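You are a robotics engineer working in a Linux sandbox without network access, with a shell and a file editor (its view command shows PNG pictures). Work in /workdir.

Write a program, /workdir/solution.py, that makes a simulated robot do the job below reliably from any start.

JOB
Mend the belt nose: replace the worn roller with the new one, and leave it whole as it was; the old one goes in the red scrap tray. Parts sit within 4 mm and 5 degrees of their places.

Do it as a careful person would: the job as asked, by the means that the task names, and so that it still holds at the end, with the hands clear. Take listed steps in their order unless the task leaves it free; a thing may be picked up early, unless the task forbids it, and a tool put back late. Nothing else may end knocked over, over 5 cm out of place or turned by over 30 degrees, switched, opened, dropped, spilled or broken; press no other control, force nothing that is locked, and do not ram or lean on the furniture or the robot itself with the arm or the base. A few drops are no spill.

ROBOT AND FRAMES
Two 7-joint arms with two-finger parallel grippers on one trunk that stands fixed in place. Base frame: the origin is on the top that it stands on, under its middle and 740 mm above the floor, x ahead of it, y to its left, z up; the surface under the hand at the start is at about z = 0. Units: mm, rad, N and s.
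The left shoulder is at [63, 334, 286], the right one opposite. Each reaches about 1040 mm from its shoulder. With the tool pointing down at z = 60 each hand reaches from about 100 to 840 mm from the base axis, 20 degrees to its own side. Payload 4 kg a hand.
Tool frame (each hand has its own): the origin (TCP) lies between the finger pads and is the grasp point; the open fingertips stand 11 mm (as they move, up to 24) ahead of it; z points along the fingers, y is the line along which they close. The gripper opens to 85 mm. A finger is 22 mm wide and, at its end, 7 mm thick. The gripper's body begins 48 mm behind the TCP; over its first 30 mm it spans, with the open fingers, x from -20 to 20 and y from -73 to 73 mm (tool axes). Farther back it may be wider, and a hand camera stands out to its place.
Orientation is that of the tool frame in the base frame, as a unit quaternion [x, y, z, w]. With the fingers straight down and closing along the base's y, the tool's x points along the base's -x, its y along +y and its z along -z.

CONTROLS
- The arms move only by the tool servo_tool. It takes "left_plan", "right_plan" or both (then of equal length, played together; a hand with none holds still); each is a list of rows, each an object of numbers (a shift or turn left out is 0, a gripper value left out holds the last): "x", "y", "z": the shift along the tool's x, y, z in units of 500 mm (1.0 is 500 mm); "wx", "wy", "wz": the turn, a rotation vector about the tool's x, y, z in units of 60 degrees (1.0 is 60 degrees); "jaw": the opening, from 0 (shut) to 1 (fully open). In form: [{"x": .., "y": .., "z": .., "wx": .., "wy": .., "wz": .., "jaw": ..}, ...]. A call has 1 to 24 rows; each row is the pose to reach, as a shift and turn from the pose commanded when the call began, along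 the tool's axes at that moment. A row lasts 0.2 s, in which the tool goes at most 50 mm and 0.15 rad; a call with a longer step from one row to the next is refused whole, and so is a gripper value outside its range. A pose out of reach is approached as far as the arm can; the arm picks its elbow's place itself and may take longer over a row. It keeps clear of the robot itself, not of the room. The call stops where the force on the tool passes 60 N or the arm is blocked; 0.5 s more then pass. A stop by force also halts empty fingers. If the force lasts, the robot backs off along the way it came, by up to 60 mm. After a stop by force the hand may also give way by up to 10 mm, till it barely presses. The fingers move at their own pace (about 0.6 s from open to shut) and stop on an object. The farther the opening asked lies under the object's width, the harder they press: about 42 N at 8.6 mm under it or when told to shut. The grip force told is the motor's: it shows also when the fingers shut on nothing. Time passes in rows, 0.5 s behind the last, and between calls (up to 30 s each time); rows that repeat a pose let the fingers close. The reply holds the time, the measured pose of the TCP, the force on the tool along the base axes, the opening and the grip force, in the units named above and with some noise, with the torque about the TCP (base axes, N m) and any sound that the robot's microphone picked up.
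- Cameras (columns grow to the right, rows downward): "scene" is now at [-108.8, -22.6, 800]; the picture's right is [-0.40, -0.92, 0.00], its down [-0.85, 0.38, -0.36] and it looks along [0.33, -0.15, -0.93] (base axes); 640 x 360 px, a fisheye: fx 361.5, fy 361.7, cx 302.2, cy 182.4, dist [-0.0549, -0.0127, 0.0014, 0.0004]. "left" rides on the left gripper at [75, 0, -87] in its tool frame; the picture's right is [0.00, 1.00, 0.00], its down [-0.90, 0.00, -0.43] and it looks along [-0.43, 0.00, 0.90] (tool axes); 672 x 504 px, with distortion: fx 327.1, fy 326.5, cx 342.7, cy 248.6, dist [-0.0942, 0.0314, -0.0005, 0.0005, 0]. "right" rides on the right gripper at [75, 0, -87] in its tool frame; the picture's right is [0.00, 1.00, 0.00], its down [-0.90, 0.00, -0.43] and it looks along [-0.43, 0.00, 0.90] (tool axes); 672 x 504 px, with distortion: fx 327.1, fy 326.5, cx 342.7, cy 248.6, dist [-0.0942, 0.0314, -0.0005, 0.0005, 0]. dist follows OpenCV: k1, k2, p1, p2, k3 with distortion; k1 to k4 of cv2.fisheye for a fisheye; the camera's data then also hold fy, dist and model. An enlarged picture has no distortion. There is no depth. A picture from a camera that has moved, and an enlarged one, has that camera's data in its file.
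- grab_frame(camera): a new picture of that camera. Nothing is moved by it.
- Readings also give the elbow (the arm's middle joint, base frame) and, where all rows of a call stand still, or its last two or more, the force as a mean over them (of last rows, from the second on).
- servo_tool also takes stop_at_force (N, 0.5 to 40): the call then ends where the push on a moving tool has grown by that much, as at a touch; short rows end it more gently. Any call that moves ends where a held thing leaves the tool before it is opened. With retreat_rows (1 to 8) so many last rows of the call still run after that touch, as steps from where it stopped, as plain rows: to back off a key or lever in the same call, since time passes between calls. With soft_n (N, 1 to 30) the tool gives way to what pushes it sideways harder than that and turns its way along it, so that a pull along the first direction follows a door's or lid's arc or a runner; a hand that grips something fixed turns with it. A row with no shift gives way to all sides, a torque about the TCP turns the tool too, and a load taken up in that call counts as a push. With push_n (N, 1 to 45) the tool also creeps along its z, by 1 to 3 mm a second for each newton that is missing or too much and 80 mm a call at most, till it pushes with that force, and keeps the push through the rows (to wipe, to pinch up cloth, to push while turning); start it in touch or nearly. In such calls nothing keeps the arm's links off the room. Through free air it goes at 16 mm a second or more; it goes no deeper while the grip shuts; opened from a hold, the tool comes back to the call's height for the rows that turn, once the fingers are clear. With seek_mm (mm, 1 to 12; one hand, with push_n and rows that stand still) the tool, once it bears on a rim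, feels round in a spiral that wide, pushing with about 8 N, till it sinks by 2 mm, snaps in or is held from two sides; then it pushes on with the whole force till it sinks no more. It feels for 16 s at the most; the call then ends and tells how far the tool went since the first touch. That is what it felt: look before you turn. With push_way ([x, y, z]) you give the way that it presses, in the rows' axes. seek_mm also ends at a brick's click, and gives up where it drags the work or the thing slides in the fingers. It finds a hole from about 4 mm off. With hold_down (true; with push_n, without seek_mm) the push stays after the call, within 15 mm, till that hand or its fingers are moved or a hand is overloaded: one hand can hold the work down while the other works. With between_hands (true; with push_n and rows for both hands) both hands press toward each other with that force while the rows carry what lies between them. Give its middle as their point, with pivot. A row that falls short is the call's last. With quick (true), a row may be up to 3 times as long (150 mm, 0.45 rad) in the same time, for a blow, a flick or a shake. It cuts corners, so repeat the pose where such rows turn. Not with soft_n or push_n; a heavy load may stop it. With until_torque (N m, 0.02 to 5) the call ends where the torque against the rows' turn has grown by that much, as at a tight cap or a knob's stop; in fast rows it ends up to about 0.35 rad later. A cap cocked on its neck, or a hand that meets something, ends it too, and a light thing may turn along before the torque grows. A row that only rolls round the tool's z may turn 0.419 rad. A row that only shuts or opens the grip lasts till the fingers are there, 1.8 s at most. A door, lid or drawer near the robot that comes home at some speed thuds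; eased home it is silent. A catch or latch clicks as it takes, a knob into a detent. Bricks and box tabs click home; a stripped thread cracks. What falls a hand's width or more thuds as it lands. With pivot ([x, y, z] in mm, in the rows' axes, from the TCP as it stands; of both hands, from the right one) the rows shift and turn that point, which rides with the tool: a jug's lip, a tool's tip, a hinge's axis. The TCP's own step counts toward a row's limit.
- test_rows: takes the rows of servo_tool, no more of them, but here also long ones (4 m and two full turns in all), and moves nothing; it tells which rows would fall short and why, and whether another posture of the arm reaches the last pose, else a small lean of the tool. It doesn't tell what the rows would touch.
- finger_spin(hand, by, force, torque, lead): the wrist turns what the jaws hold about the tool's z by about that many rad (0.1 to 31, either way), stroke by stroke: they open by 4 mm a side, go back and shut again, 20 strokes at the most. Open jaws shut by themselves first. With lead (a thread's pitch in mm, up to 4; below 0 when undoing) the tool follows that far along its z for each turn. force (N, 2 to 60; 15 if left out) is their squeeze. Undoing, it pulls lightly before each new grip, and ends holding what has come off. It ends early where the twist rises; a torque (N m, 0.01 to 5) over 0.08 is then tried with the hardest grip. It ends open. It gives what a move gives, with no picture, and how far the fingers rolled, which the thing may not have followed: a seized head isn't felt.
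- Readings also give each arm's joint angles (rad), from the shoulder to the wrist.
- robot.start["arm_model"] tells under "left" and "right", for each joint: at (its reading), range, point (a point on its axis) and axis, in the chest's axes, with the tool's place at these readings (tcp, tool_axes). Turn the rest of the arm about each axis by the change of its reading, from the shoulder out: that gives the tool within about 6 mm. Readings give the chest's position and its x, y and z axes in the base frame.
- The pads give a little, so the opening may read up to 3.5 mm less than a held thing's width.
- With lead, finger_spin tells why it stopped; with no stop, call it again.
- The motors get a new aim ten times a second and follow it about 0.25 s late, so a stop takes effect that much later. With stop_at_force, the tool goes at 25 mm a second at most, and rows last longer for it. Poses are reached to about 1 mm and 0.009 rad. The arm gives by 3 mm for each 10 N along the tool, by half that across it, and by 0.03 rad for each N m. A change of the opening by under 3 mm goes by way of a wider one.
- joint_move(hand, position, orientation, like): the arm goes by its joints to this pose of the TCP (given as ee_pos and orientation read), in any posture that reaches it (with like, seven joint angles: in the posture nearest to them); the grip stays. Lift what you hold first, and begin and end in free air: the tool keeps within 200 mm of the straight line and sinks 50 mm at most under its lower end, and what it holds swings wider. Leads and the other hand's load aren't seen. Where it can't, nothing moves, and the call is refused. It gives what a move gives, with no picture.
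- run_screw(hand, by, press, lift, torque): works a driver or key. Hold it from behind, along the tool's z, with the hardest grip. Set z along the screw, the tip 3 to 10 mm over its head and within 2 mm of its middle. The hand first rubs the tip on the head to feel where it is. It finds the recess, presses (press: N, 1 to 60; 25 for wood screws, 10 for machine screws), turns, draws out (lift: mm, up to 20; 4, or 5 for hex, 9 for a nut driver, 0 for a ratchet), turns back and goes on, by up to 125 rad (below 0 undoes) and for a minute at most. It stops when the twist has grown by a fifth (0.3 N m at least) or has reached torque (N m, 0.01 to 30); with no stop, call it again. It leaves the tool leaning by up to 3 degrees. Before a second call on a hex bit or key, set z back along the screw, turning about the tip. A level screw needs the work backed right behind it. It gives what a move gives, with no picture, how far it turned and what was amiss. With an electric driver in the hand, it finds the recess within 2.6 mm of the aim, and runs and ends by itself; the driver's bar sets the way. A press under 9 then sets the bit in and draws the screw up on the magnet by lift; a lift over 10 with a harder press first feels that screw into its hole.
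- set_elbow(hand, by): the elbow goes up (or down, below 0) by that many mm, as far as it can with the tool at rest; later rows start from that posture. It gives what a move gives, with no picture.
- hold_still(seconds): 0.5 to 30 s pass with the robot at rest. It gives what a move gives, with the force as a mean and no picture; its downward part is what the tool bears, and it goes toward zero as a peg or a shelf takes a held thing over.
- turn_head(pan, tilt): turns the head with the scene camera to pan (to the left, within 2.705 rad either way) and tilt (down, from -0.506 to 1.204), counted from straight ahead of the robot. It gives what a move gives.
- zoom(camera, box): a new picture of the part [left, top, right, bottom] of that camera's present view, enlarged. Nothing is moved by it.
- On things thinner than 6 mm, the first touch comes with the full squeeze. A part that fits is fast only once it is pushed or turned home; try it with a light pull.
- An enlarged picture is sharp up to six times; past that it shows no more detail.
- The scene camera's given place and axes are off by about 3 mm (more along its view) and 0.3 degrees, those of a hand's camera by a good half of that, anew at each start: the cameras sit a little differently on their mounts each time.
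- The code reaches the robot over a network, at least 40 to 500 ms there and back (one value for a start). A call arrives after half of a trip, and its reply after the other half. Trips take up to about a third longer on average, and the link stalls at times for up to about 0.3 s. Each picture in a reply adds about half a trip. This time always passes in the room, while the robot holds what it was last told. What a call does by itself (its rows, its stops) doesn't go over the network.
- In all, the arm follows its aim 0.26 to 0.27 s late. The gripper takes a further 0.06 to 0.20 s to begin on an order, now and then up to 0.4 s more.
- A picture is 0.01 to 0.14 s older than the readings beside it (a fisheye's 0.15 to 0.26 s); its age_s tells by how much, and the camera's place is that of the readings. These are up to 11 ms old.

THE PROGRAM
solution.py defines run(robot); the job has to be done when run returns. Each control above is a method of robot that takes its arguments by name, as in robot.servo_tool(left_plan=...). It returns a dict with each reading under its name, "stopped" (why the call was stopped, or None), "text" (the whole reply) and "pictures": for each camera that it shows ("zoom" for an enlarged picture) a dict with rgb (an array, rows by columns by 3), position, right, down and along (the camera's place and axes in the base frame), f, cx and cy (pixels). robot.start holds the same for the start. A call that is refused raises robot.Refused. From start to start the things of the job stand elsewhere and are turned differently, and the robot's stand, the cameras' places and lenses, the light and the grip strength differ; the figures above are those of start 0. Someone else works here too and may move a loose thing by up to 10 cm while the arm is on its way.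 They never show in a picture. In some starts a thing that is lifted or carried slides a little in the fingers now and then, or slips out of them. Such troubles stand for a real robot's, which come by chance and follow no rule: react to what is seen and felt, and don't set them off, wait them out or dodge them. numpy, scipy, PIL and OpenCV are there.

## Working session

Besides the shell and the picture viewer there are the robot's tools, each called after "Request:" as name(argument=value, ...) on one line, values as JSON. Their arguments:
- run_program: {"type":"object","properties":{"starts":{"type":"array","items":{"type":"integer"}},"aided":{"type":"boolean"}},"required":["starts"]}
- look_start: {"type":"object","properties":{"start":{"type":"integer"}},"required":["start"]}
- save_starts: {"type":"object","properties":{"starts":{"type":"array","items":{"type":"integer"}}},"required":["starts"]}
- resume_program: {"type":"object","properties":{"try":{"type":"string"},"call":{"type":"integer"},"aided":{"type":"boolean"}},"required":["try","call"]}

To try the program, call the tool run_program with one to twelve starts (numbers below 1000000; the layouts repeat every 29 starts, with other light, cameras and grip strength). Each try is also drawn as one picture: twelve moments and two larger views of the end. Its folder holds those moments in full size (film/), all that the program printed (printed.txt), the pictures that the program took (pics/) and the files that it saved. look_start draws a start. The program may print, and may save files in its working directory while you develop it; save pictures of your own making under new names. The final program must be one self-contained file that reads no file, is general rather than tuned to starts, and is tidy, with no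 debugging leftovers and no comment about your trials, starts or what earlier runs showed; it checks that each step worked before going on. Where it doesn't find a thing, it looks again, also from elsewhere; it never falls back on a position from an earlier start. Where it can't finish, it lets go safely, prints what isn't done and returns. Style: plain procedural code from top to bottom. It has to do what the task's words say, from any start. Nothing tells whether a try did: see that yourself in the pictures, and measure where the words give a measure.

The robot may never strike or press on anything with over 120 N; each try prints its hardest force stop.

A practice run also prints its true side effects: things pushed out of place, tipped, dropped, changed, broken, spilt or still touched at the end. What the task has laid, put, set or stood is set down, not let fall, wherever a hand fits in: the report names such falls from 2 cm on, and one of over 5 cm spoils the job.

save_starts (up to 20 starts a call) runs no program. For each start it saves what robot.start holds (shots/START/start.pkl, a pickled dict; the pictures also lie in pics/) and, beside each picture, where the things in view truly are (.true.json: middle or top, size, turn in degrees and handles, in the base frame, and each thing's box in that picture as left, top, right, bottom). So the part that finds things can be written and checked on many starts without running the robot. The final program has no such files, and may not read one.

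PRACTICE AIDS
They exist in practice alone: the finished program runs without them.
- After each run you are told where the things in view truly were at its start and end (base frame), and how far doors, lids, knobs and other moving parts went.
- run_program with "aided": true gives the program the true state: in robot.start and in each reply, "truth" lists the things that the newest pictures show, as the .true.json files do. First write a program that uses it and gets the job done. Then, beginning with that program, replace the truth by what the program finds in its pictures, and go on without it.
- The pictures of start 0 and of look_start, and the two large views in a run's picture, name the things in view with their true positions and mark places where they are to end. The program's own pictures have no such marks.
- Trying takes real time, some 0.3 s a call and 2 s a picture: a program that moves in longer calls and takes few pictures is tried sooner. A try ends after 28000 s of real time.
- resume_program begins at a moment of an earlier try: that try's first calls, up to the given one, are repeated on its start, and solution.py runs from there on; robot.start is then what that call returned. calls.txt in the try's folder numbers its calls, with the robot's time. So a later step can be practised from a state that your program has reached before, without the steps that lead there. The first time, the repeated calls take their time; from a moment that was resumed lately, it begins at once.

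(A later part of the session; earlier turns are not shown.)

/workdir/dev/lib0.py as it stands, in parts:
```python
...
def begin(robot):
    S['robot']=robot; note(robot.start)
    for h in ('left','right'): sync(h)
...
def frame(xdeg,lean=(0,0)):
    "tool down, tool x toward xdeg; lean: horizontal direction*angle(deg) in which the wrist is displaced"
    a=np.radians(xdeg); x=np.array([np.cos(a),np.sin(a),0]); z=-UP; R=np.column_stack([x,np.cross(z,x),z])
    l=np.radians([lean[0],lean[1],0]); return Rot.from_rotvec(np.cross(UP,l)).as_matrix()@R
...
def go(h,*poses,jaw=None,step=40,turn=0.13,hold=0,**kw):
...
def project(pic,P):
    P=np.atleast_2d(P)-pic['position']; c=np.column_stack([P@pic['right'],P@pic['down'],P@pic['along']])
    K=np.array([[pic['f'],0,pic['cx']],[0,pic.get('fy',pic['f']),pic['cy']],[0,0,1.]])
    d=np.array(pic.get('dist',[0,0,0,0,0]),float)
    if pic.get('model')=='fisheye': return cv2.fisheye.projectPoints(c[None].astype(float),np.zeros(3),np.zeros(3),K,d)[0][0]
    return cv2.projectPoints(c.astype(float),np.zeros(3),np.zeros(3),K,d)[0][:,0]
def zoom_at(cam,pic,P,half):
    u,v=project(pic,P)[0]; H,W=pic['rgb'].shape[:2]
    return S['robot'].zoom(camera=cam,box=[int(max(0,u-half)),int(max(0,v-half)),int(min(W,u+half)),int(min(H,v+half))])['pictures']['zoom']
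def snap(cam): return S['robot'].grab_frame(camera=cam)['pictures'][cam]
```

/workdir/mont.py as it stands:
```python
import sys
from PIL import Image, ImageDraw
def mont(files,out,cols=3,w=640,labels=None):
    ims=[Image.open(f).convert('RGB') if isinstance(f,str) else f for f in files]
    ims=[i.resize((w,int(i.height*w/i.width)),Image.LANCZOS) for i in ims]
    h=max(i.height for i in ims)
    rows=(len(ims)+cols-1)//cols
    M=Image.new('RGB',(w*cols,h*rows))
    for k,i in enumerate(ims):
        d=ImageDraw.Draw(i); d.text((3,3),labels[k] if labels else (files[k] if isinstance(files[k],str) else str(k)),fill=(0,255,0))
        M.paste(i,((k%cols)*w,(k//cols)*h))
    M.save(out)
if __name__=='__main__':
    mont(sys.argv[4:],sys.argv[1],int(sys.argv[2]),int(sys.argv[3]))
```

Request:
run_program(starts=[4], aided=true)

```text
start 4: the program ran to its end; ended at 81 s after 49 calls; force stops 0; side effects: none; picture: runs/005_start4/film.png
truly, at the start (base frame, mm): new roller middle [18.0, -110.0, 30.0], turned 45.0 degrees; keeper clip middle [94.0, -214.0, 71.0], turned -45.0 degrees; keeper clip middle [281.0, -401.0, 71.0], turned -45.0 degrees; worn roller middle [187.0, -308.0, 40.0], turned -45.0 degrees; red scrap tray top [393.0, -491.0, 4.0], turned -45.0 degrees; leaflet middle [428.0, -66.0, 133.0], turned -50.0 degrees; scrap tray middle [393.0, -491.0, 15.0], turned -45.0 degrees
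truly, at the end (base frame, mm): new roller middle [18.0, -110.0, 30.0], turned 45.0 degrees; keeper clip middle [190.0, -201.0, 17.0], turned -45.0 degrees; keeper clip middle [337.0, -342.0, 17.0], turned -45.0 degrees; worn roller middle [403.0, -502.0, 22.0], turned 47.0 degrees; red scrap tray top [393.0, -491.0, 4.0], turned -45.0 degrees; leaflet middle [428.0, -66.0, 133.0], turned -50.0 degrees
.4] F [0.3, 0.7, 0.0] T [-0.01, -0.01, -0.01] w 60.1 0.2 q [0.02, 0.55, 0.06, 2.51, -0.22, 0.48, -0.53] snd []
t=48.1 right [189.3, -307.6, 46.4] F [0.1, 0.1, -0.6] T [-0.01, 0.0, 0.0] w 36.0 20.6 q [0.02, 0.55, 0.06, 2.51, -0.23, 0.48, -0.53] snd []
t=49.7 right [189.3, -307.6, 46.4] F [-0.6, -0.3, 0.1] T [-0.01, -0.04, -0.04] w 36.0 20.9 q [0.02, 0.55, 0.06, 2.51, -0.23, 0.48, -0.53] snd []
t=51.2 right [189.3, -308.2, 47.1] F [0.7, 2.0, -4.8] T [-0.01, -0.04, -0.11] w 36.0 20.9 q [0.02, 0.54, 0.06, 2.52, -0.22, 0.48, -0.53] snd []
t=52.4 right [188.3, -307.7, 49.2] F [1.8, 1.8, -2.7] T [-0.01, -0.05, -0.18] w 36.0 20.9 q [0.02, 0.53, 0.06, 2.52, -0.22, 0.49, -0.54] snd []
t=53.7 right [188.9, -308.1, 51.0] F [2.3, 2.6, -4.7] T [0.03, -0.08, -0.2] w 36.0 20.8 q [0.02, 0.52, 0.07, 2.52, -0.22, 0.5, -0.54] snd []
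t=54.9 right [189.0, -308.2, 55.1] F [2.8, 2.5, -4.6] T [-0.05, -0.09, -0.27] w 36.0 20.4 q [0.03, 0.51, 0.07, 2.51, -0.22, 0.52, -0.55] snd []
t=57.2 right [188.9, -307.8, 115.5] F [-1.1, -0.9, -3.1] T [-0.01, 0.01, -0.03] w 36.0 20.4 q [0.07, 0.28, 0.12, 2.45, -0.14, 0.8, -0.63] snd []
t=58.8 right [188.8, -307.8, 115.5] F [-0.7, 1.1, -3.3] T [0.0, -0.02, -0.01] w 36.0 20.4 q [0.07, 0.28, 0.12, 2.45, -0.14, 0.8, -0.63] snd []
roll 0.2058742423828186
[[ 0.7  0.7  0. ]
 [ 0.6 -0.6 -0.5]
 [-0.3  0.4 -0.9]]
t=63.6 right [391.0, -487.3, 43.9] F [-0.6, 0.4, -3.2] T [0.06, 0.02, -0.01] w 35.5 19.5 q [0.23, 0.67, 0.33, 2.3, 1.18, 0.36, -0.38] snd []
   stop: stopped in row 4 (right hand): the force on the tool changed by as much as was asked; the commanded pose now lies on the row's line, as far along as the tool got err 17.2
t=65.2 right [391.2, -488.0, 36.3] F [-0.1, 1.1, -2.5] T [0.04, 0.02, -0.01] w 35.5 19.3 q [0.25, 0.7, 0.36, 2.3, 1.23, 0.32, -0.43] snd []
t=66.4 right [391.1, -488.7, 37.0] F [0.0, -1.1, 3.7] T [0.0, 0.07, 0.03] w 55.7 0.1 q [0.25, 0.7, 0.36, 2.3, 1.23, 0.32, -0.43] snd []
t=68.3 right [393.4, -490.2, 172.0] F [-1.4, -0.6, -0.4] T [0.0, -0.01, -0.01] w 55.1 0.1 q [0.05, 0.3, 0.09, 2.18, 0.78, 0.76, 0.18] snd []
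t=72.1 right [257.3, -376.2, 119.1] F [0.8, 0.0, 0.6] T [0.03, 0.02, -0.01] w 85.1 0.0 q [-0.21, 0.23, 0.18, 2.39, -0.18, 0.71, -0.26] snd []
t=76.2 right [262.2, -421.2, 109.7] F [-0.7, 0.1, 0.5] T [0.02, -0.01, -0.03] w 85.1 0.1 q [-0.24, 0.26, -0.06, 2.41, 0.32, 0.61, 0.69] snd []
t=80.1 right [62.8, -69.4, 148.6] F [0.0, 0.6, -0.2] T [-0.01, -0.02, 0.01] w 85.1 0.1 q [0.91, 0.32, -0.64, 2.17, 0.08, 0.85, -0.81] snd []
```

```bash
cd /workdir; head -24 runs/005_start4/printed.txt | cut -c1-190; python3 mont.py /tmp/m.png 4 480 $(ls runs/005_start4/pics/*.png | grep -v 000_)
```

```text
time: 11.4 None
t=11.4 right [330.1, -419.9, 300.2] F [-0.7, 0.6, -0.8] T [-0.04, -0.01, -0.01] w 85.2 0.1 q [-0.28, -0.04, 0.04, 1.92, 0.0, 1.26, 1.11] snd []
t=13.3 right [284.6, -398.0, 130.2] F [-0.9, -0.1, -0.5] T [0.03, -0.02, 0.02] w 37.8 0.0 q [-0.18, 0.2, -0.04, 2.35, 0.19, 0.69, 0.78] snd []
t=14.9 right [283.3, -398.2, 98.9] F [-0.1, 0.6, 0.8] T [0.0, -0.01, -0.02] w 37.8 0.0 q [-0.17, 0.29, -0.02, 2.4, 0.23, 0.55, 0.74] snd []
t=16.2 right [283.6, -398.2, 99.1] F [-1.2, 0.0, 0.1] T [-0.01, 0.0, 0.01] w 14.2 21.1 q [-0.15, 0.3, -0.01, 2.4, 0.24, 0.55, 0.72] snd []
t=18.1 right [282.8, -398.9, 125.0] F [0.1, 0.0, -0.4] T [0.0, 0.03, 0.01] w 14.2 20.8 q [-0.17, 0.22, -0.03, 2.36, 0.21, 0.66, 0.76] snd ['heard: pop']
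t=20.1 right [338.3, -340.0, 55.4] F [-0.3, -0.7, -0.6] T [0.0, 0.01, 0.02] w 14.2 21.0 q [0.03, 0.5, -0.04, 2.28, 0.25, 0.48, 0.49] snd []
   stop: stopped in row 5 (right hand): the force on the tool changed by as much as was asked; the commanded pose now lies on the row's line, as far along as the tool got err 10.5
t=21.8 right [338.7, -340.1, 45.4] F [0.3, -0.9, 0.4] T [-0.05, 0.02, -0.01] w 14.2 20.7 q [0.04, 0.53, -0.03, 2.29, 0.26, 0.45, 0.48] snd []
t=23.0 right [339.3, -339.3, 45.4] F [0.4, 0.2, -0.6] T [0.0, -0.03, 0.0] w 38.1 0.1 q [0.04, 0.53, -0.03, 2.29, 0.26, 0.45, 0.48] snd []
t=24.7 right [339.4, -340.0, 158.7] F [-0.3, 0.8, 0.5] T [-0.03, -0.04, 0.04] w 38.1 0.1 q [-0.03, 0.24, -0.11, 2.15, 0.16, 0.87, 0.6] snd []
t=27.3 right [115.1, -193.6, 141.9] F [-0.2, 0.6, -0.8] T [-0.01, 0.01, 0.02] w 38.1 0.0 q [0.63, 0.33, -0.44, 2.3, 0.01, 0.99, -0.3] snd []
t=29.8 right [101.1, -208.9, 97.5] F [-0.4, 0.0, 0.2] T [0.0, 0.01, 0.0] w 38.1 0.1 q [0.68, 0.44, -0.41, 2.42, 0.05, 0.77, -0.35] snd []
t=31.1 right [100.8, -208.5, 97.5] F [-0.3, -0.4, -0.1] T [-0.01, 0.02, -0.03] w 14.0 20.6 q [0.68, 0.44, -0.41, 2.42, 0.05, 0.77, -0.35] snd ['heard: pop']
t=33.4 right [100.7, -207.9, 122.2] F [-0.2, 0.6, -0.6] T [-0.02, 0.03, 0.02] w 14.0 20.5 q [0.65, 0.36, -0.44, 2.39, 0.02, 0.88, -0.32] snd []
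t=35.4 right [196.3, -195.0, 53.4] F [-0.1, 0.3, 0.3] T [-0.01, 0.0, 0.02] w 14.0 20.8 q [0.57, 0.64, -0.29, 2.23, 0.21, 0.78, -0.24] snd []
   stop: stopped in row 5 (right hand): the force on the tool changed by as much as was asked; the commanded pose now lies on the row's line, as far along as the tool got err 10.6
t=37.1 right [196.6, -193.9, 43.7] F [0.8, 0.5, 0.2] T [0.01, -0.01, -0.02] w 14.0 20.3 q [0.58, 0.67, -0.28, 2.23, 0.22, 0.75, -0.25] snd []
t=38.4 right [196.2, -194.9, 43.6] F [-0.9, 0.2, 0.0] T [0.01, 0.0, -0.01] w 37.9 0.1 q [0.58, 0.66, -0.28, 2.23, 0.22, 0.75, -0.25] snd []
t=40.0 right [194.9, -194.9, 145.3] F [-0.6, -0.1, 0.3] T [-0.01, -0.05, 0.05] w 37.9 0.0 q [0.51, 0.39, -0.35, 2.15, 0.11, 1.09, -0.16] snd []
t=43.5 right [216.2, -308.2, 149.9] F [-0.8, -0.6, 0.2] T [-0.01, 0.01, 0.01] w 60.1 0.1 q [0.08, 0.23, 0.12, 2.32, -0.12, 0.99, -0.66] snd []
t=46.3 right [189.1, -307.6, 46.4] F [0.3, 0.7, 0.0] T [-0.01, -0.01, -0.01] w 60.1 0.2 q [0.02, 0.55, 0.06, 2.51, -0.22, 0.48, -0.53] snd []
t=48.1 right [189.3, -307.6, 46.4] F [0.1, 0.1, -0.6] T [-0.01, 0.0, 0.0] w 36.0 20.6 q [0.02, 0.55, 0.06, 2.51, -0.23, 0.48, -0.53] snd []
t=49.7 right [189.3, -307.6, 46.4] F [-0.6, -0.3, 0.1] T [-0.01, -0.04, -0.04] w 36.0 20.9 q [0.02, 0.55, 0.06, 2.51, -0.23, 0.48, -0.53] snd []
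```

View /tmp/m.png

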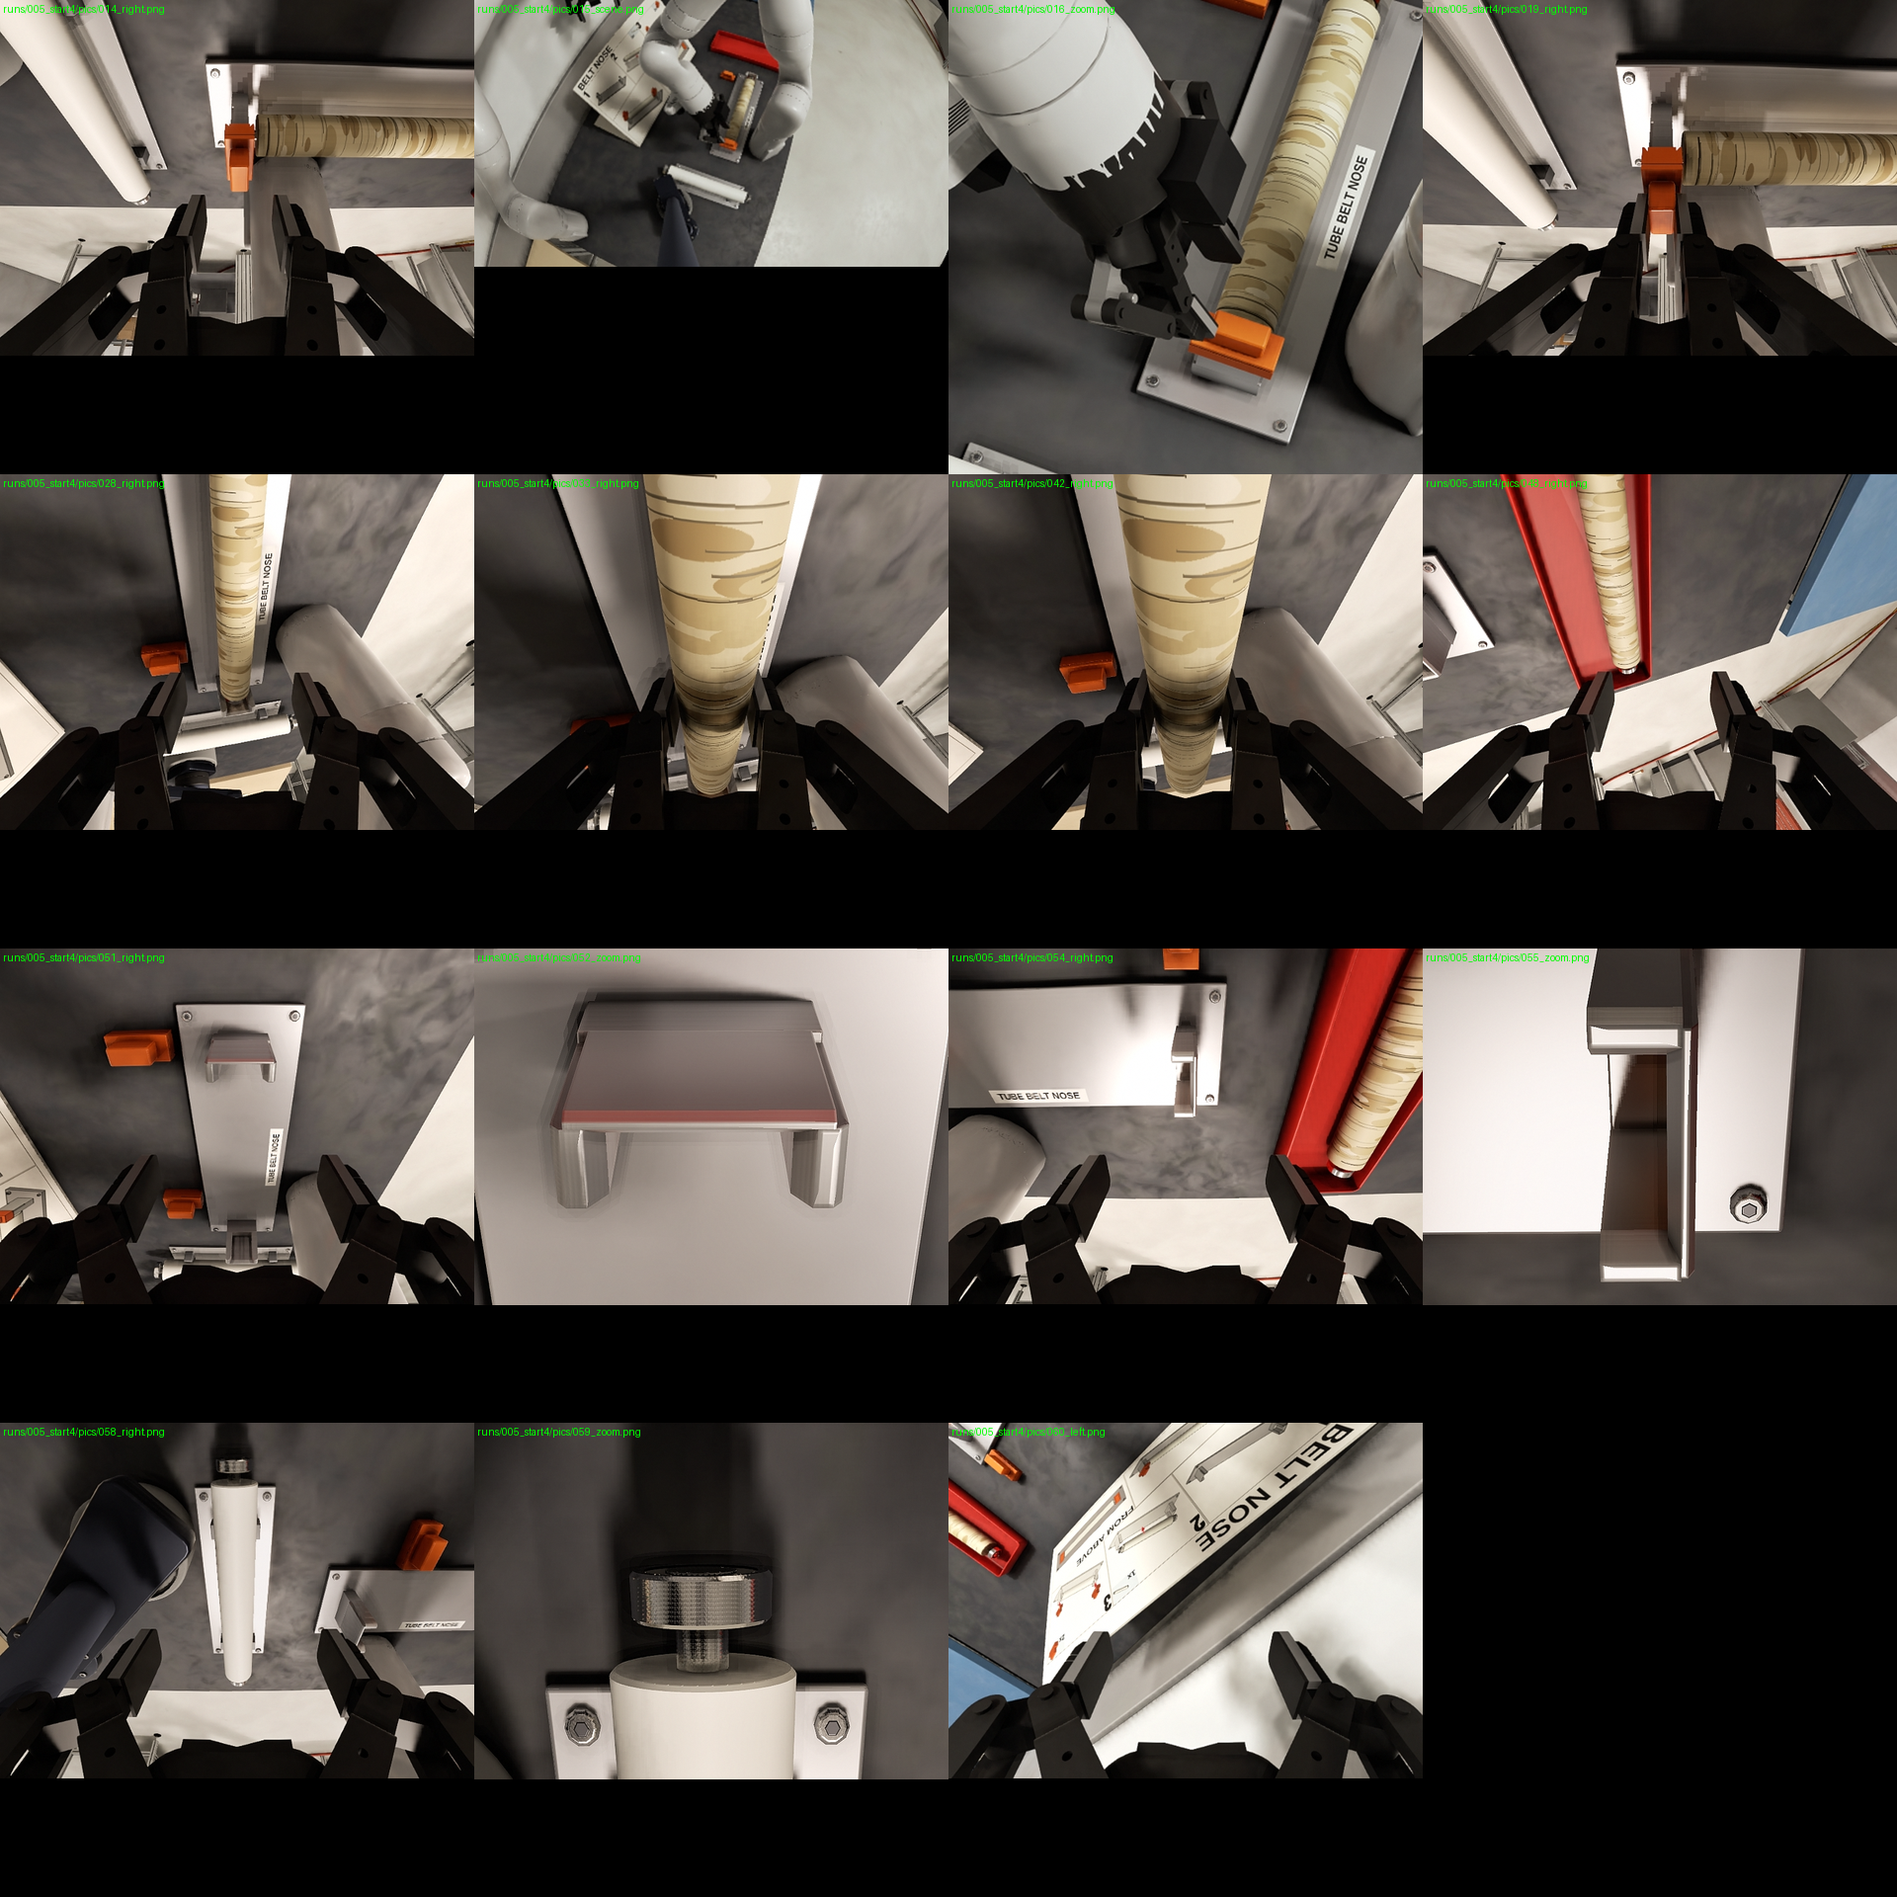

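```bash
cd /workdir; cat > dev/pic.py <<'EOF'
import json,sys,numpy as np,cv2
from PIL import Image
def load(f):
    f=f[:-4] if f.endswith('.png') else f
    d=json.load(open(f+'.json')); d={k:(np.array(v,float) if k in('position','right','down','along') else v) for k,v in d.items()}
    d['rgb']=np.array(Image.open(f+'.png').convert('RGB')); return d
def ray(pic,uv):
    uv=np.array(uv,float).reshape(-1,1,2)
    K=np.array([[pic['f'],0,pic['cx']],[0,pic.get('fy',pic['f']),pic['cy']],[0,0,1.]]); d=np.array(pic.get('dist',[0]*5),float)
    n=(cv2.fisheye.undistortPoints(uv,K,d) if pic.get('model')=='fisheye' else cv2.undistortPoints(uv,K,d))[:,0]
    return n[:,:1]*pic['right']+n[:,1:]*pic['down']+pic['along']
def onz(pic,uv,z):
    r=ray(pic,uv); return pic['position']+r*((z-pic['position'][2])/r[:,2])[:,None]
def tri(obs):
    A=np.zeros((3,3));b=np.zeros(3)
    for pic,uv in obs:
        r=ray(pic,uv)[0]; r/=np.linalg.norm(r); M=np.eye(3)-np.outer(r,r); A+=M; b+=M@pic['position']
    return np.linalg.solve(A,b)
def nose(P,c=(187.3,-307.6)):
    P=np.atleast_2d(P)-[c[0],c[1],0]; s=.5**.5
    return np.column_stack([s*(P[:,0]-P[:,1]),s*(P[:,0]+P[:,1]),P[:,2]])
EOF
python3 - <<'EOF'
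from PIL import Image
a=[Image.open(f'/workdir/runs/005_start4/pics/{n}_zoom.png') for n in ('052','055','059')]
print([i.size for i in a])
M=Image.new('RGB',(640*3,640))
for k,i in enumerate(a): M.paste(i,(640*k,0))
M.save('/tmp/m.png')
EOF
```

```text
[(672, 506), (672, 506), (672, 506)]
```

View /tmp/m.png

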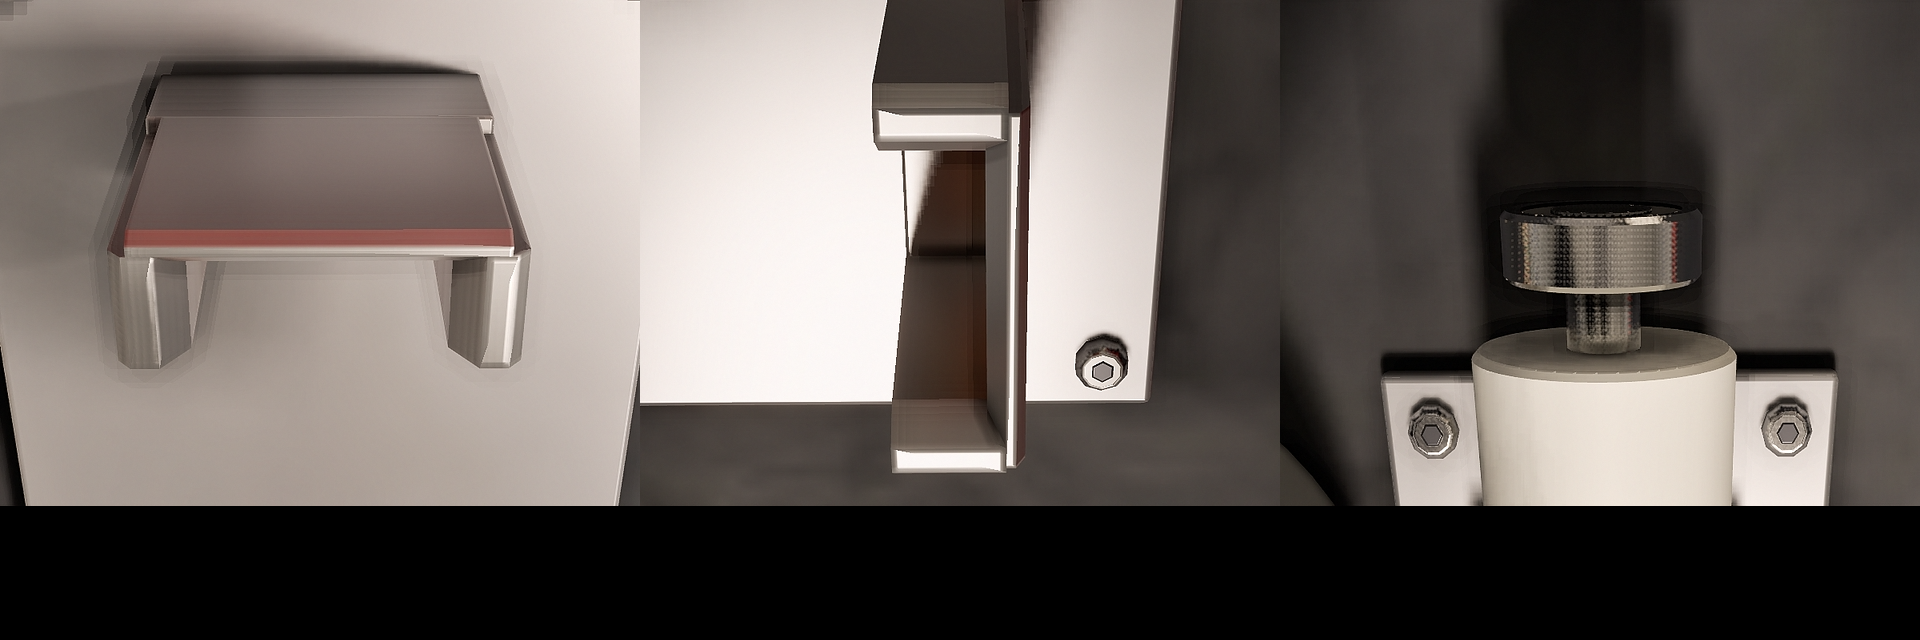

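```bash
cd /workdir/dev; python3 - <<'EOF'
from pic import *
np.set_printoptions(precision=1,suppress=True)
A=load('../runs/005_start4/pics/052_zoom'); B=load('../runs/005_start4/pics/055_zoom'); C=load('../runs/005_start4/pics/059_zoom')
print('top corner v+ inner',nose(tri([(A,(145,367)),(B,(238,124))])))
print('top corner v- inner',nose(tri([(A,(502,367)),(B,(256,461))])))
print('wall top v+',nose(tri([(A,(125,250)),(B,(375,116))])))
print('wall top v-',nose(tri([(A,(512,250)),(B,(372,466))])))
for z in (66,64):
  print(z,nose(onz(A,[(133,367),(161,367),(486,367),(514,367),(125,248),(513,248),(125,254),(320,261)],z)))
  print(z,nose(onz(B,[(235,112),(235,139),(254,450),(254,471),(371,250),(380,250),(346,250)],z)))
print('outer',nose(onz(A,[(108,250),(531,250),(191,346),(448,346),(125,229)],62)))
print('plate',nose(onz(B,[(510,402),(0,404),(540,0)],6)))
P=onz(C,[(222,250),(422,250),(288,320),(361,320),(193,362),(456,362)],30); print(np.linalg.norm(P[0]-P[1]),np.linalg.norm(P[2]-P[3]),np.linalg.norm(P[4]-P[5]))
ax=np.array([.7071,.7071,0]); 
for uv,z in [((322,223),44),((322,290),44),((322,380),48),((322,372),47),((322,353),35)]: print((onz(C,uv,z)-[18,-110,0])@ax)
print('cradle',onz(C,[(102,376),(557,373)],5))
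D=load('../runs/005_start4/pics/058_right')
print('trunk box',[onz(D,np.array([(118,57),(150,60),(190,108),(188,128)])*1.4,z) for z in (60,90,120)])
EOF
python3 - <<'EOF'
from PIL import Image
a=[Image.open(f) for f in ('/workdir/runs/005_start4/pics/058_right.png','/workdir/runs/003_start4/pics/017_left.png','/workdir/runs/004_start4/pics/005_zoom.png')]
M=Image.new('RGB',(672*3,506))
for k,i in enumerate(a): M.paste(i,(672*k,0))
M.save('/tmp/m.png')
EOF
```

```text
top corner v+ inner [[124.4  19.9  61.5]]
top corner v- inner [[124.1 -17.3  60.7]]
wall top v+ [[136.9  20.7  61.4]]
wall top v- [[136.7 -17.5  61.1]]
66 [[127.5  21.   66. ]
 [127.5  18.2  66. ]
 [127.4 -14.5  66. ]
 [127.4 -17.4  66. ]
 [140.   20.7  66. ]
 [139.9 -16.2  66. ]
 [139.4  20.7  66. ]
 [138.6   2.1  66. ]]
66 [[123.8  22.   66. ]
 [123.7  19.6  66. ]
 [123.9 -13.   66. ]
 [123.8 -15.5  66. ]
 [135.6   9.1  66. ]
 [136.4   9.1  66. ]
 [133.3   9.1  66. ]]
64 [[126.5  21.3  64. ]
 [126.5  18.5  64. ]
 [126.4 -14.8  64. ]
 [126.4 -17.7  64. ]
 [139.2  21.   64. ]
 [139.1 -16.5  64. ]
 [138.6  21.   64. ]
 [137.8   2.1  64. ]]
64 [[123.7  21.3  64. ]
 [123.5  18.9  64. ]
 [123.7 -14.3  64. ]
 [123.6 -17.   64. ]
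 [135.6   8.1  64. ]
 [136.5   8.1  64. ]
 [133.3   8.1  64. ]]
outer [[138.2  23.   62. ]
 [138.1 -18.6  62. ]
 [127.9  15.5  62. ]
 [127.8 -11.   62. ]
 [140.3  21.1  62. ]]
plate [[158.  -45.3   6. ]
 [ 81.  -45.1   6. ]
 [157.7  13.8   6. ]]
25.773927693874402 9.685124216839801 35.52172244890098
[135.6]
[128.6]
[119.4]
[120.1]
[120.2]
cradle [[ 70.9  -4.4   5. ]
 [120.4 -53.9   5. ]]
trunk box [array([[ 55. ,  35.1,  60. ],
       [ 67.5,  19.1,  60. ],
       [ 60. , -18.6,  60. ],
       [ 46.7, -26.7,  60. ]]), array([[ 68.7,  27.5,  90. ],
       [ 78.8,  14.5,  90. ],
       [ 72.7, -16. ,  90. ],
       [ 62. , -22.6,  90. ]]), array([[ 82.3,  19.8, 120. ],
       [ 90.1,   9.9, 120. ],
       [ 85.4, -13.4, 120. ],
       [ 77.2, -18.5, 120. ]])]
```

View /tmp/m.png

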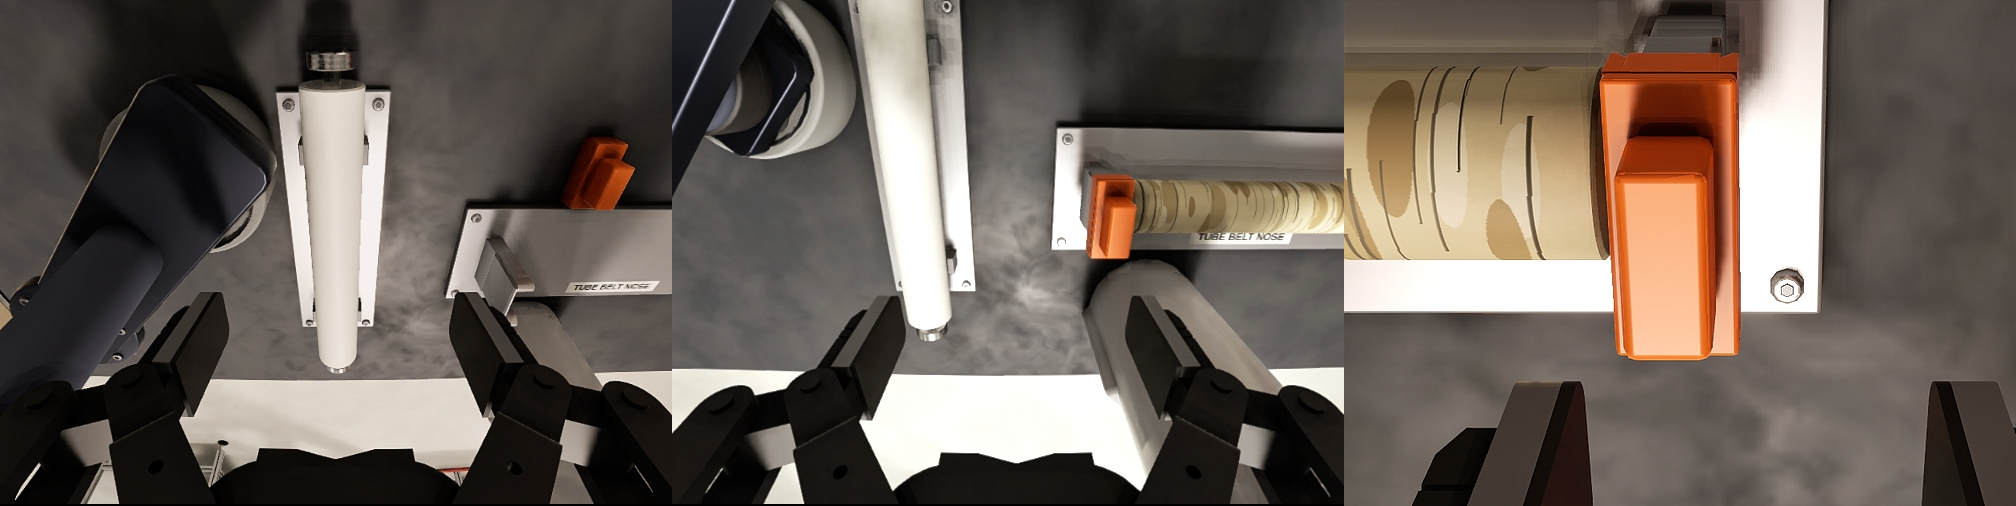

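```bash
cd /workdir; cat > dev/e4.py <<'EOF'
def run(robot):
    begin(robot)
    h='right'
    robot.turn_head(pan=0,tilt=1.2)
    go(h,([300,-330,300],frame(-135)),([260,-260,250],frame(-45)),([200,-200,200],frame(45)),hold=2,jaw=0.45)
    pic=snap('scene'); zoom_at('scene',pic,[220,-180,300],90)
    go(h,([260,-220,200],frame(135,(30,0))),hold=2)
    pic=snap('scene'); zoom_at('scene',pic,[290,-200,280],90)
    go(h,([200,-100,250],frame(45)),([170,-60,230],frame(-20,(20,-5))),hold=2,jaw=1)
    snap(h)
    go(h,([60,-170,230],frame(10)),([40,-150,230],frame(-70,(0,-10))),hold=2,jaw=1)
    snap(h)
EOF
cat dev/lib0.py dev/e4.py > solution.py
```

```text
(no output)
```

Request:
run_program(starts=[12])

```text
start 12: the program ran to its end; ended at 29 s after 13 calls; force stops 0; side effects: none; picture: runs/006_start12/film.png
truly, at the start (base frame, mm): new roller middle [18.0, -110.0, 30.0], turned 45.0 degrees; keeper clip middle [94.0, -214.0, 71.0], turned -45.0 degrees; keeper clip middle [281.0, -401.0, 71.0], turned -45.0 degrees; worn roller middle [187.0, -308.0, 40.0], turned -45.0 degrees; red scrap tray top [393.0, -491.0, 4.0], turned -45.0 degrees; leaflet middle [488.0, -109.0, 133.0], turned -42.0 degrees; scrap tray middle [393.0, -491.0, 15.0], turned -45.0 degrees
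truly, at the end (base frame, mm): new roller middle [18.0, -110.0, 30.0], turned 45.0 degrees; keeper clip middle [94.0, -214.0, 71.0], turned -45.0 degrees; keeper clip middle [281.0, -401.0, 71.0], turned -45.0 degrees; worn roller middle [187.0, -308.0, 40.0], turned -45.0 degrees; red scrap tray top [393.0, -491.0, 4.0], turned -45.0 degrees; leaflet middle [488.0, -109.0, 133.0], turned -42.0 degrees
t=10.2 right [199.5, -200.6, 200.4] F [-0.1, -0.7, -0.6] T [-0.02, 0.0, 0.03] w 38.5 0.0 q [0.85, -0.14, 0.09, 2.37, 0.02, 0.91, 0.0] snd []
t=15.3 right [259.3, -220.9, 200.2] F [0.5, -0.1, 0.4] T [-0.01, -0.01, 0.04] w 38.5 0.1 q [0.64, 0.35, 0.44, 1.99, -0.24, 1.36, 2.29] snd []
t=23.4 right [170.1, -60.2, 229.8] F [0.1, 0.1, 0.6] T [0.0, -0.01, 0.01] w 84.8 0.1 q [1.03, 0.16, 0.22, 2.03, -0.38, 1.16, -0.98] snd []
t=28.3 right [40.0, -150.2, 230.7] F [-0.1, 0.0, 1.1] T [0.0, 0.01, 0.0] w 84.8 0.1 q [0.86, -0.45, -0.48, 2.4, -0.29, 0.99, -2.39] snd []
```

```bash
cd /workdir; ls runs/006_start12/pics/*.png; python3 mont.py /tmp/m.png 3 640 $(ls runs/006_start12/pics/*.png | grep -v 000_)
```

```text
runs/006_start12/pics/000_left.png
runs/006_start12/pics/000_right.png
runs/006_start12/pics/000_scene.png
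runs/006_start12/pics/005_scene.png
runs/006_start12/pics/006_zoom.png
runs/006_start12/pics/008_scene.png
runs/006_start12/pics/009_zoom.png
runs/006_start12/pics/013_right.png
runs/006_start12/pics/016_right.png
```

View /tmp/m.png

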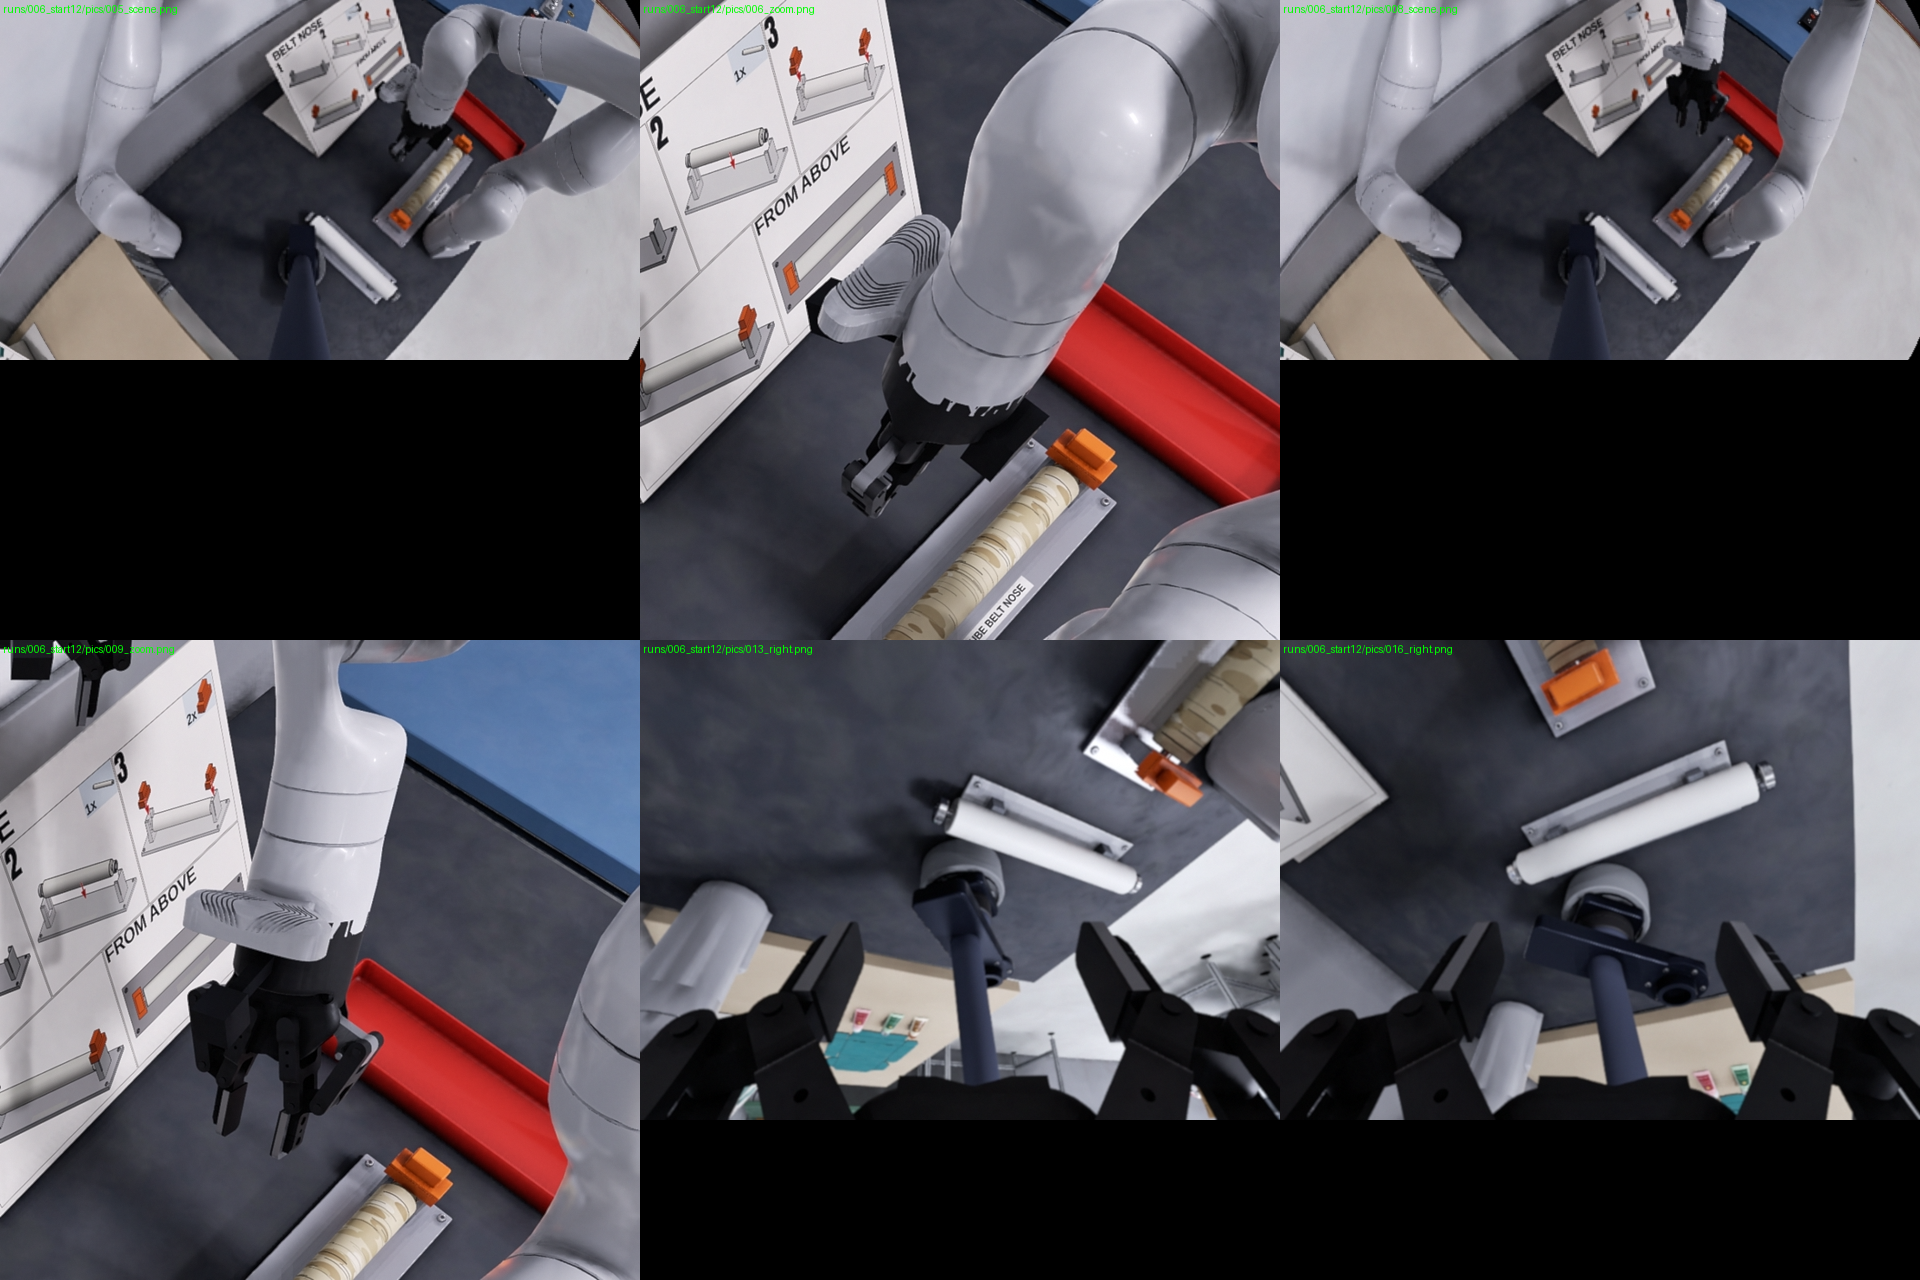

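```bash
cd /workdir/dev; python3 - <<'EOF'
from pic import *
from lib0 import project
np.set_printoptions(precision=1,suppress=True)
A=load('../runs/006_start12/pics/013_right'); B=load('../runs/006_start12/pics/016_right'); D=load('../runs/005_start4/pics/058_right'); Sc=load('../runs/006_start12/pics/005_scene')
k=672/640
def draw(pic,boxes,cyls):
    im=pic['rgb'].copy()
    for c,h in boxes:
        P=np.array([[i,j,l] for i in(-1,1) for j in(-1,1) for l in(-1,1)])*h+c
        uv=project(pic,P).astype(int)
        for a in range(8):
            for b in (1,2,4):
                if not a&b: cv2.line(im,tuple(uv[a].tolist()),tuple(uv[a|b].tolist()),(0,255,0),1)
    for c,r,zs in cyls:
        t=np.linspace(0,6.3,40)
        for z in zs:
            uv=project(pic,np.c_[c[0]+r*np.cos(t),c[1]+r*np.sin(t),t*0+z]).astype(np.int32)
            cv2.polylines(im,[uv],False,(255,255,0),1)
    return im
print('corner -y front top',tri([(A,(np.array([963,878])-640)*k),(B,(np.array([1533-1280,921-640]))*k),(D,(276,168))]))
print('pole foot',tri([(A,(np.array([966,940])-640)*k),(B,(np.array([1605-1280,968-640]))*k),(D,(120,258))]))
boxes=[(np.array([-45,0,100.]),np.array([100,28,14.]))]
cy=[((0,0),46,[0,45]),((-35,0),20,[115,200]),((60,-330),46,[0,100]),((60,330),46,[0,100])]
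M=np.zeros((504,672*3,3),np.uint8)
for i,p in enumerate((A,B,D)): M[:,672*i:672*i+672]=draw(p,boxes,cy)
Image.fromarray(M).save('/tmp/m.png')
EOF
```

```text
corner -y front top [ 74.2 -24.4  95.1]
pole foot [ -6.2   1.8 104.7]<stdin>:17: RuntimeWarning: invalid value encountered in cast
```

View /tmp/m.png

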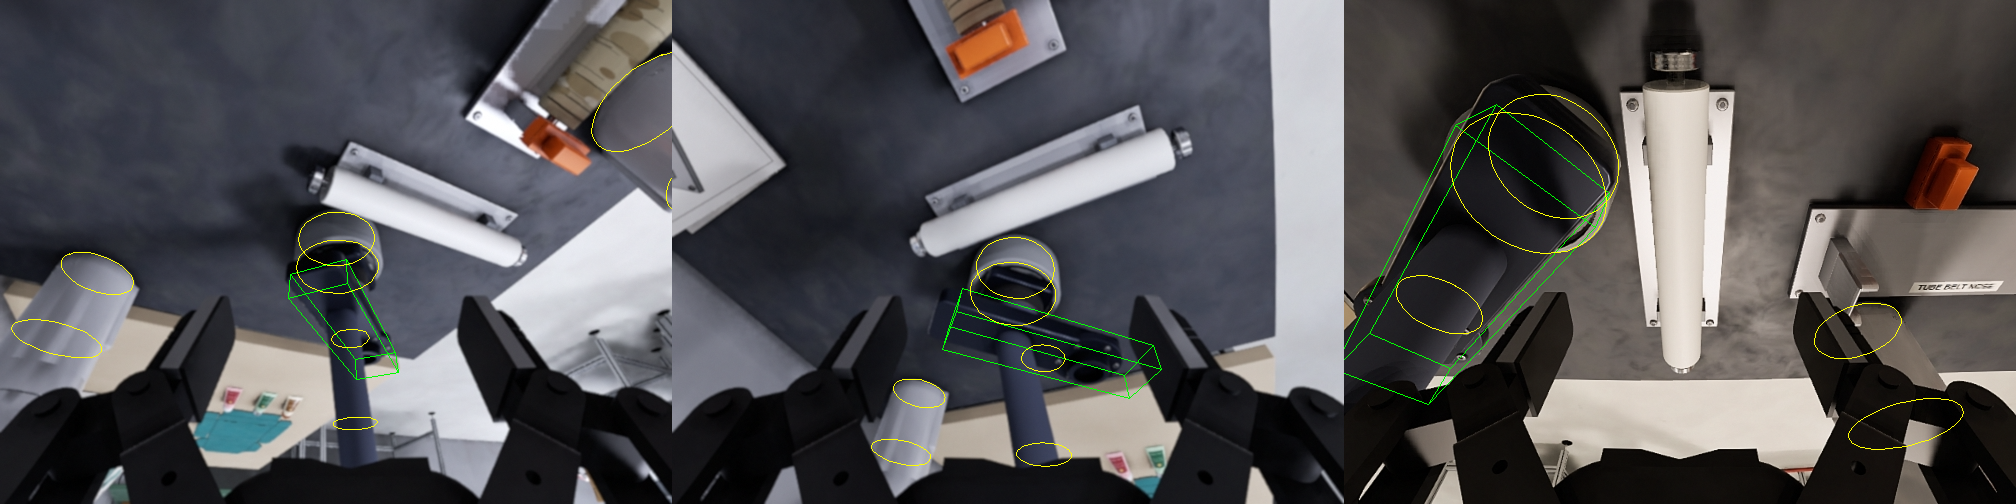

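```bash
cd /workdir/dev; python3 - <<'EOF'
from pic import *
from lib0 import project
A=load('../runs/006_start12/pics/013_right'); B=load('../runs/006_start12/pics/016_right'); D=load('../runs/005_start4/pics/058_right'); E=load('../runs/003_start4/pics/017_left')
def crop(pic,box,boxes,segs):
    x0,y0,w=box; k=500/w
    im=cv2.resize((255*(pic['rgb'][y0:y0+w,x0:x0+w]/255)**0.55).astype(np.uint8),(500,500),interpolation=cv2.INTER_CUBIC)
    def line(a,b,c):
        P=np.linspace(a,b,20); P=P[((P-pic['position'])@pic['along'])>30]
        if len(P)>1: cv2.polylines(im,[((project(pic,P)-[x0,y0]+.5)*k).astype(np.int32)],False,c,1)
    for lo,hi in boxes:
        P=np.array([[i,j,l] for i in(lo[0],hi[0]) for j in(lo[1],hi[1]) for l in(lo[2],hi[2])],float)
        for a in range(8):
            for b in (1,2,4):
                if not a&b: line(P[a],P[a|b],(0,255,0))
    for a,b in segs: line(np.array(a,float),np.array(b,float),(255,255,0))
    return im
boxes=[((-115,-27,78),(74,27,100))]; segs=[((-5,0,100),(-160,0,750))]
Image.fromarray(np.hstack([crop(p,b,boxes,segs) for p,b in ((A,(230,200,260)),(B,(230,220,260)),(D,(0,50,340)),(E,(0,0,260)))])).save('/tmp/m.png')
EOF
```

```text
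(no output)
```

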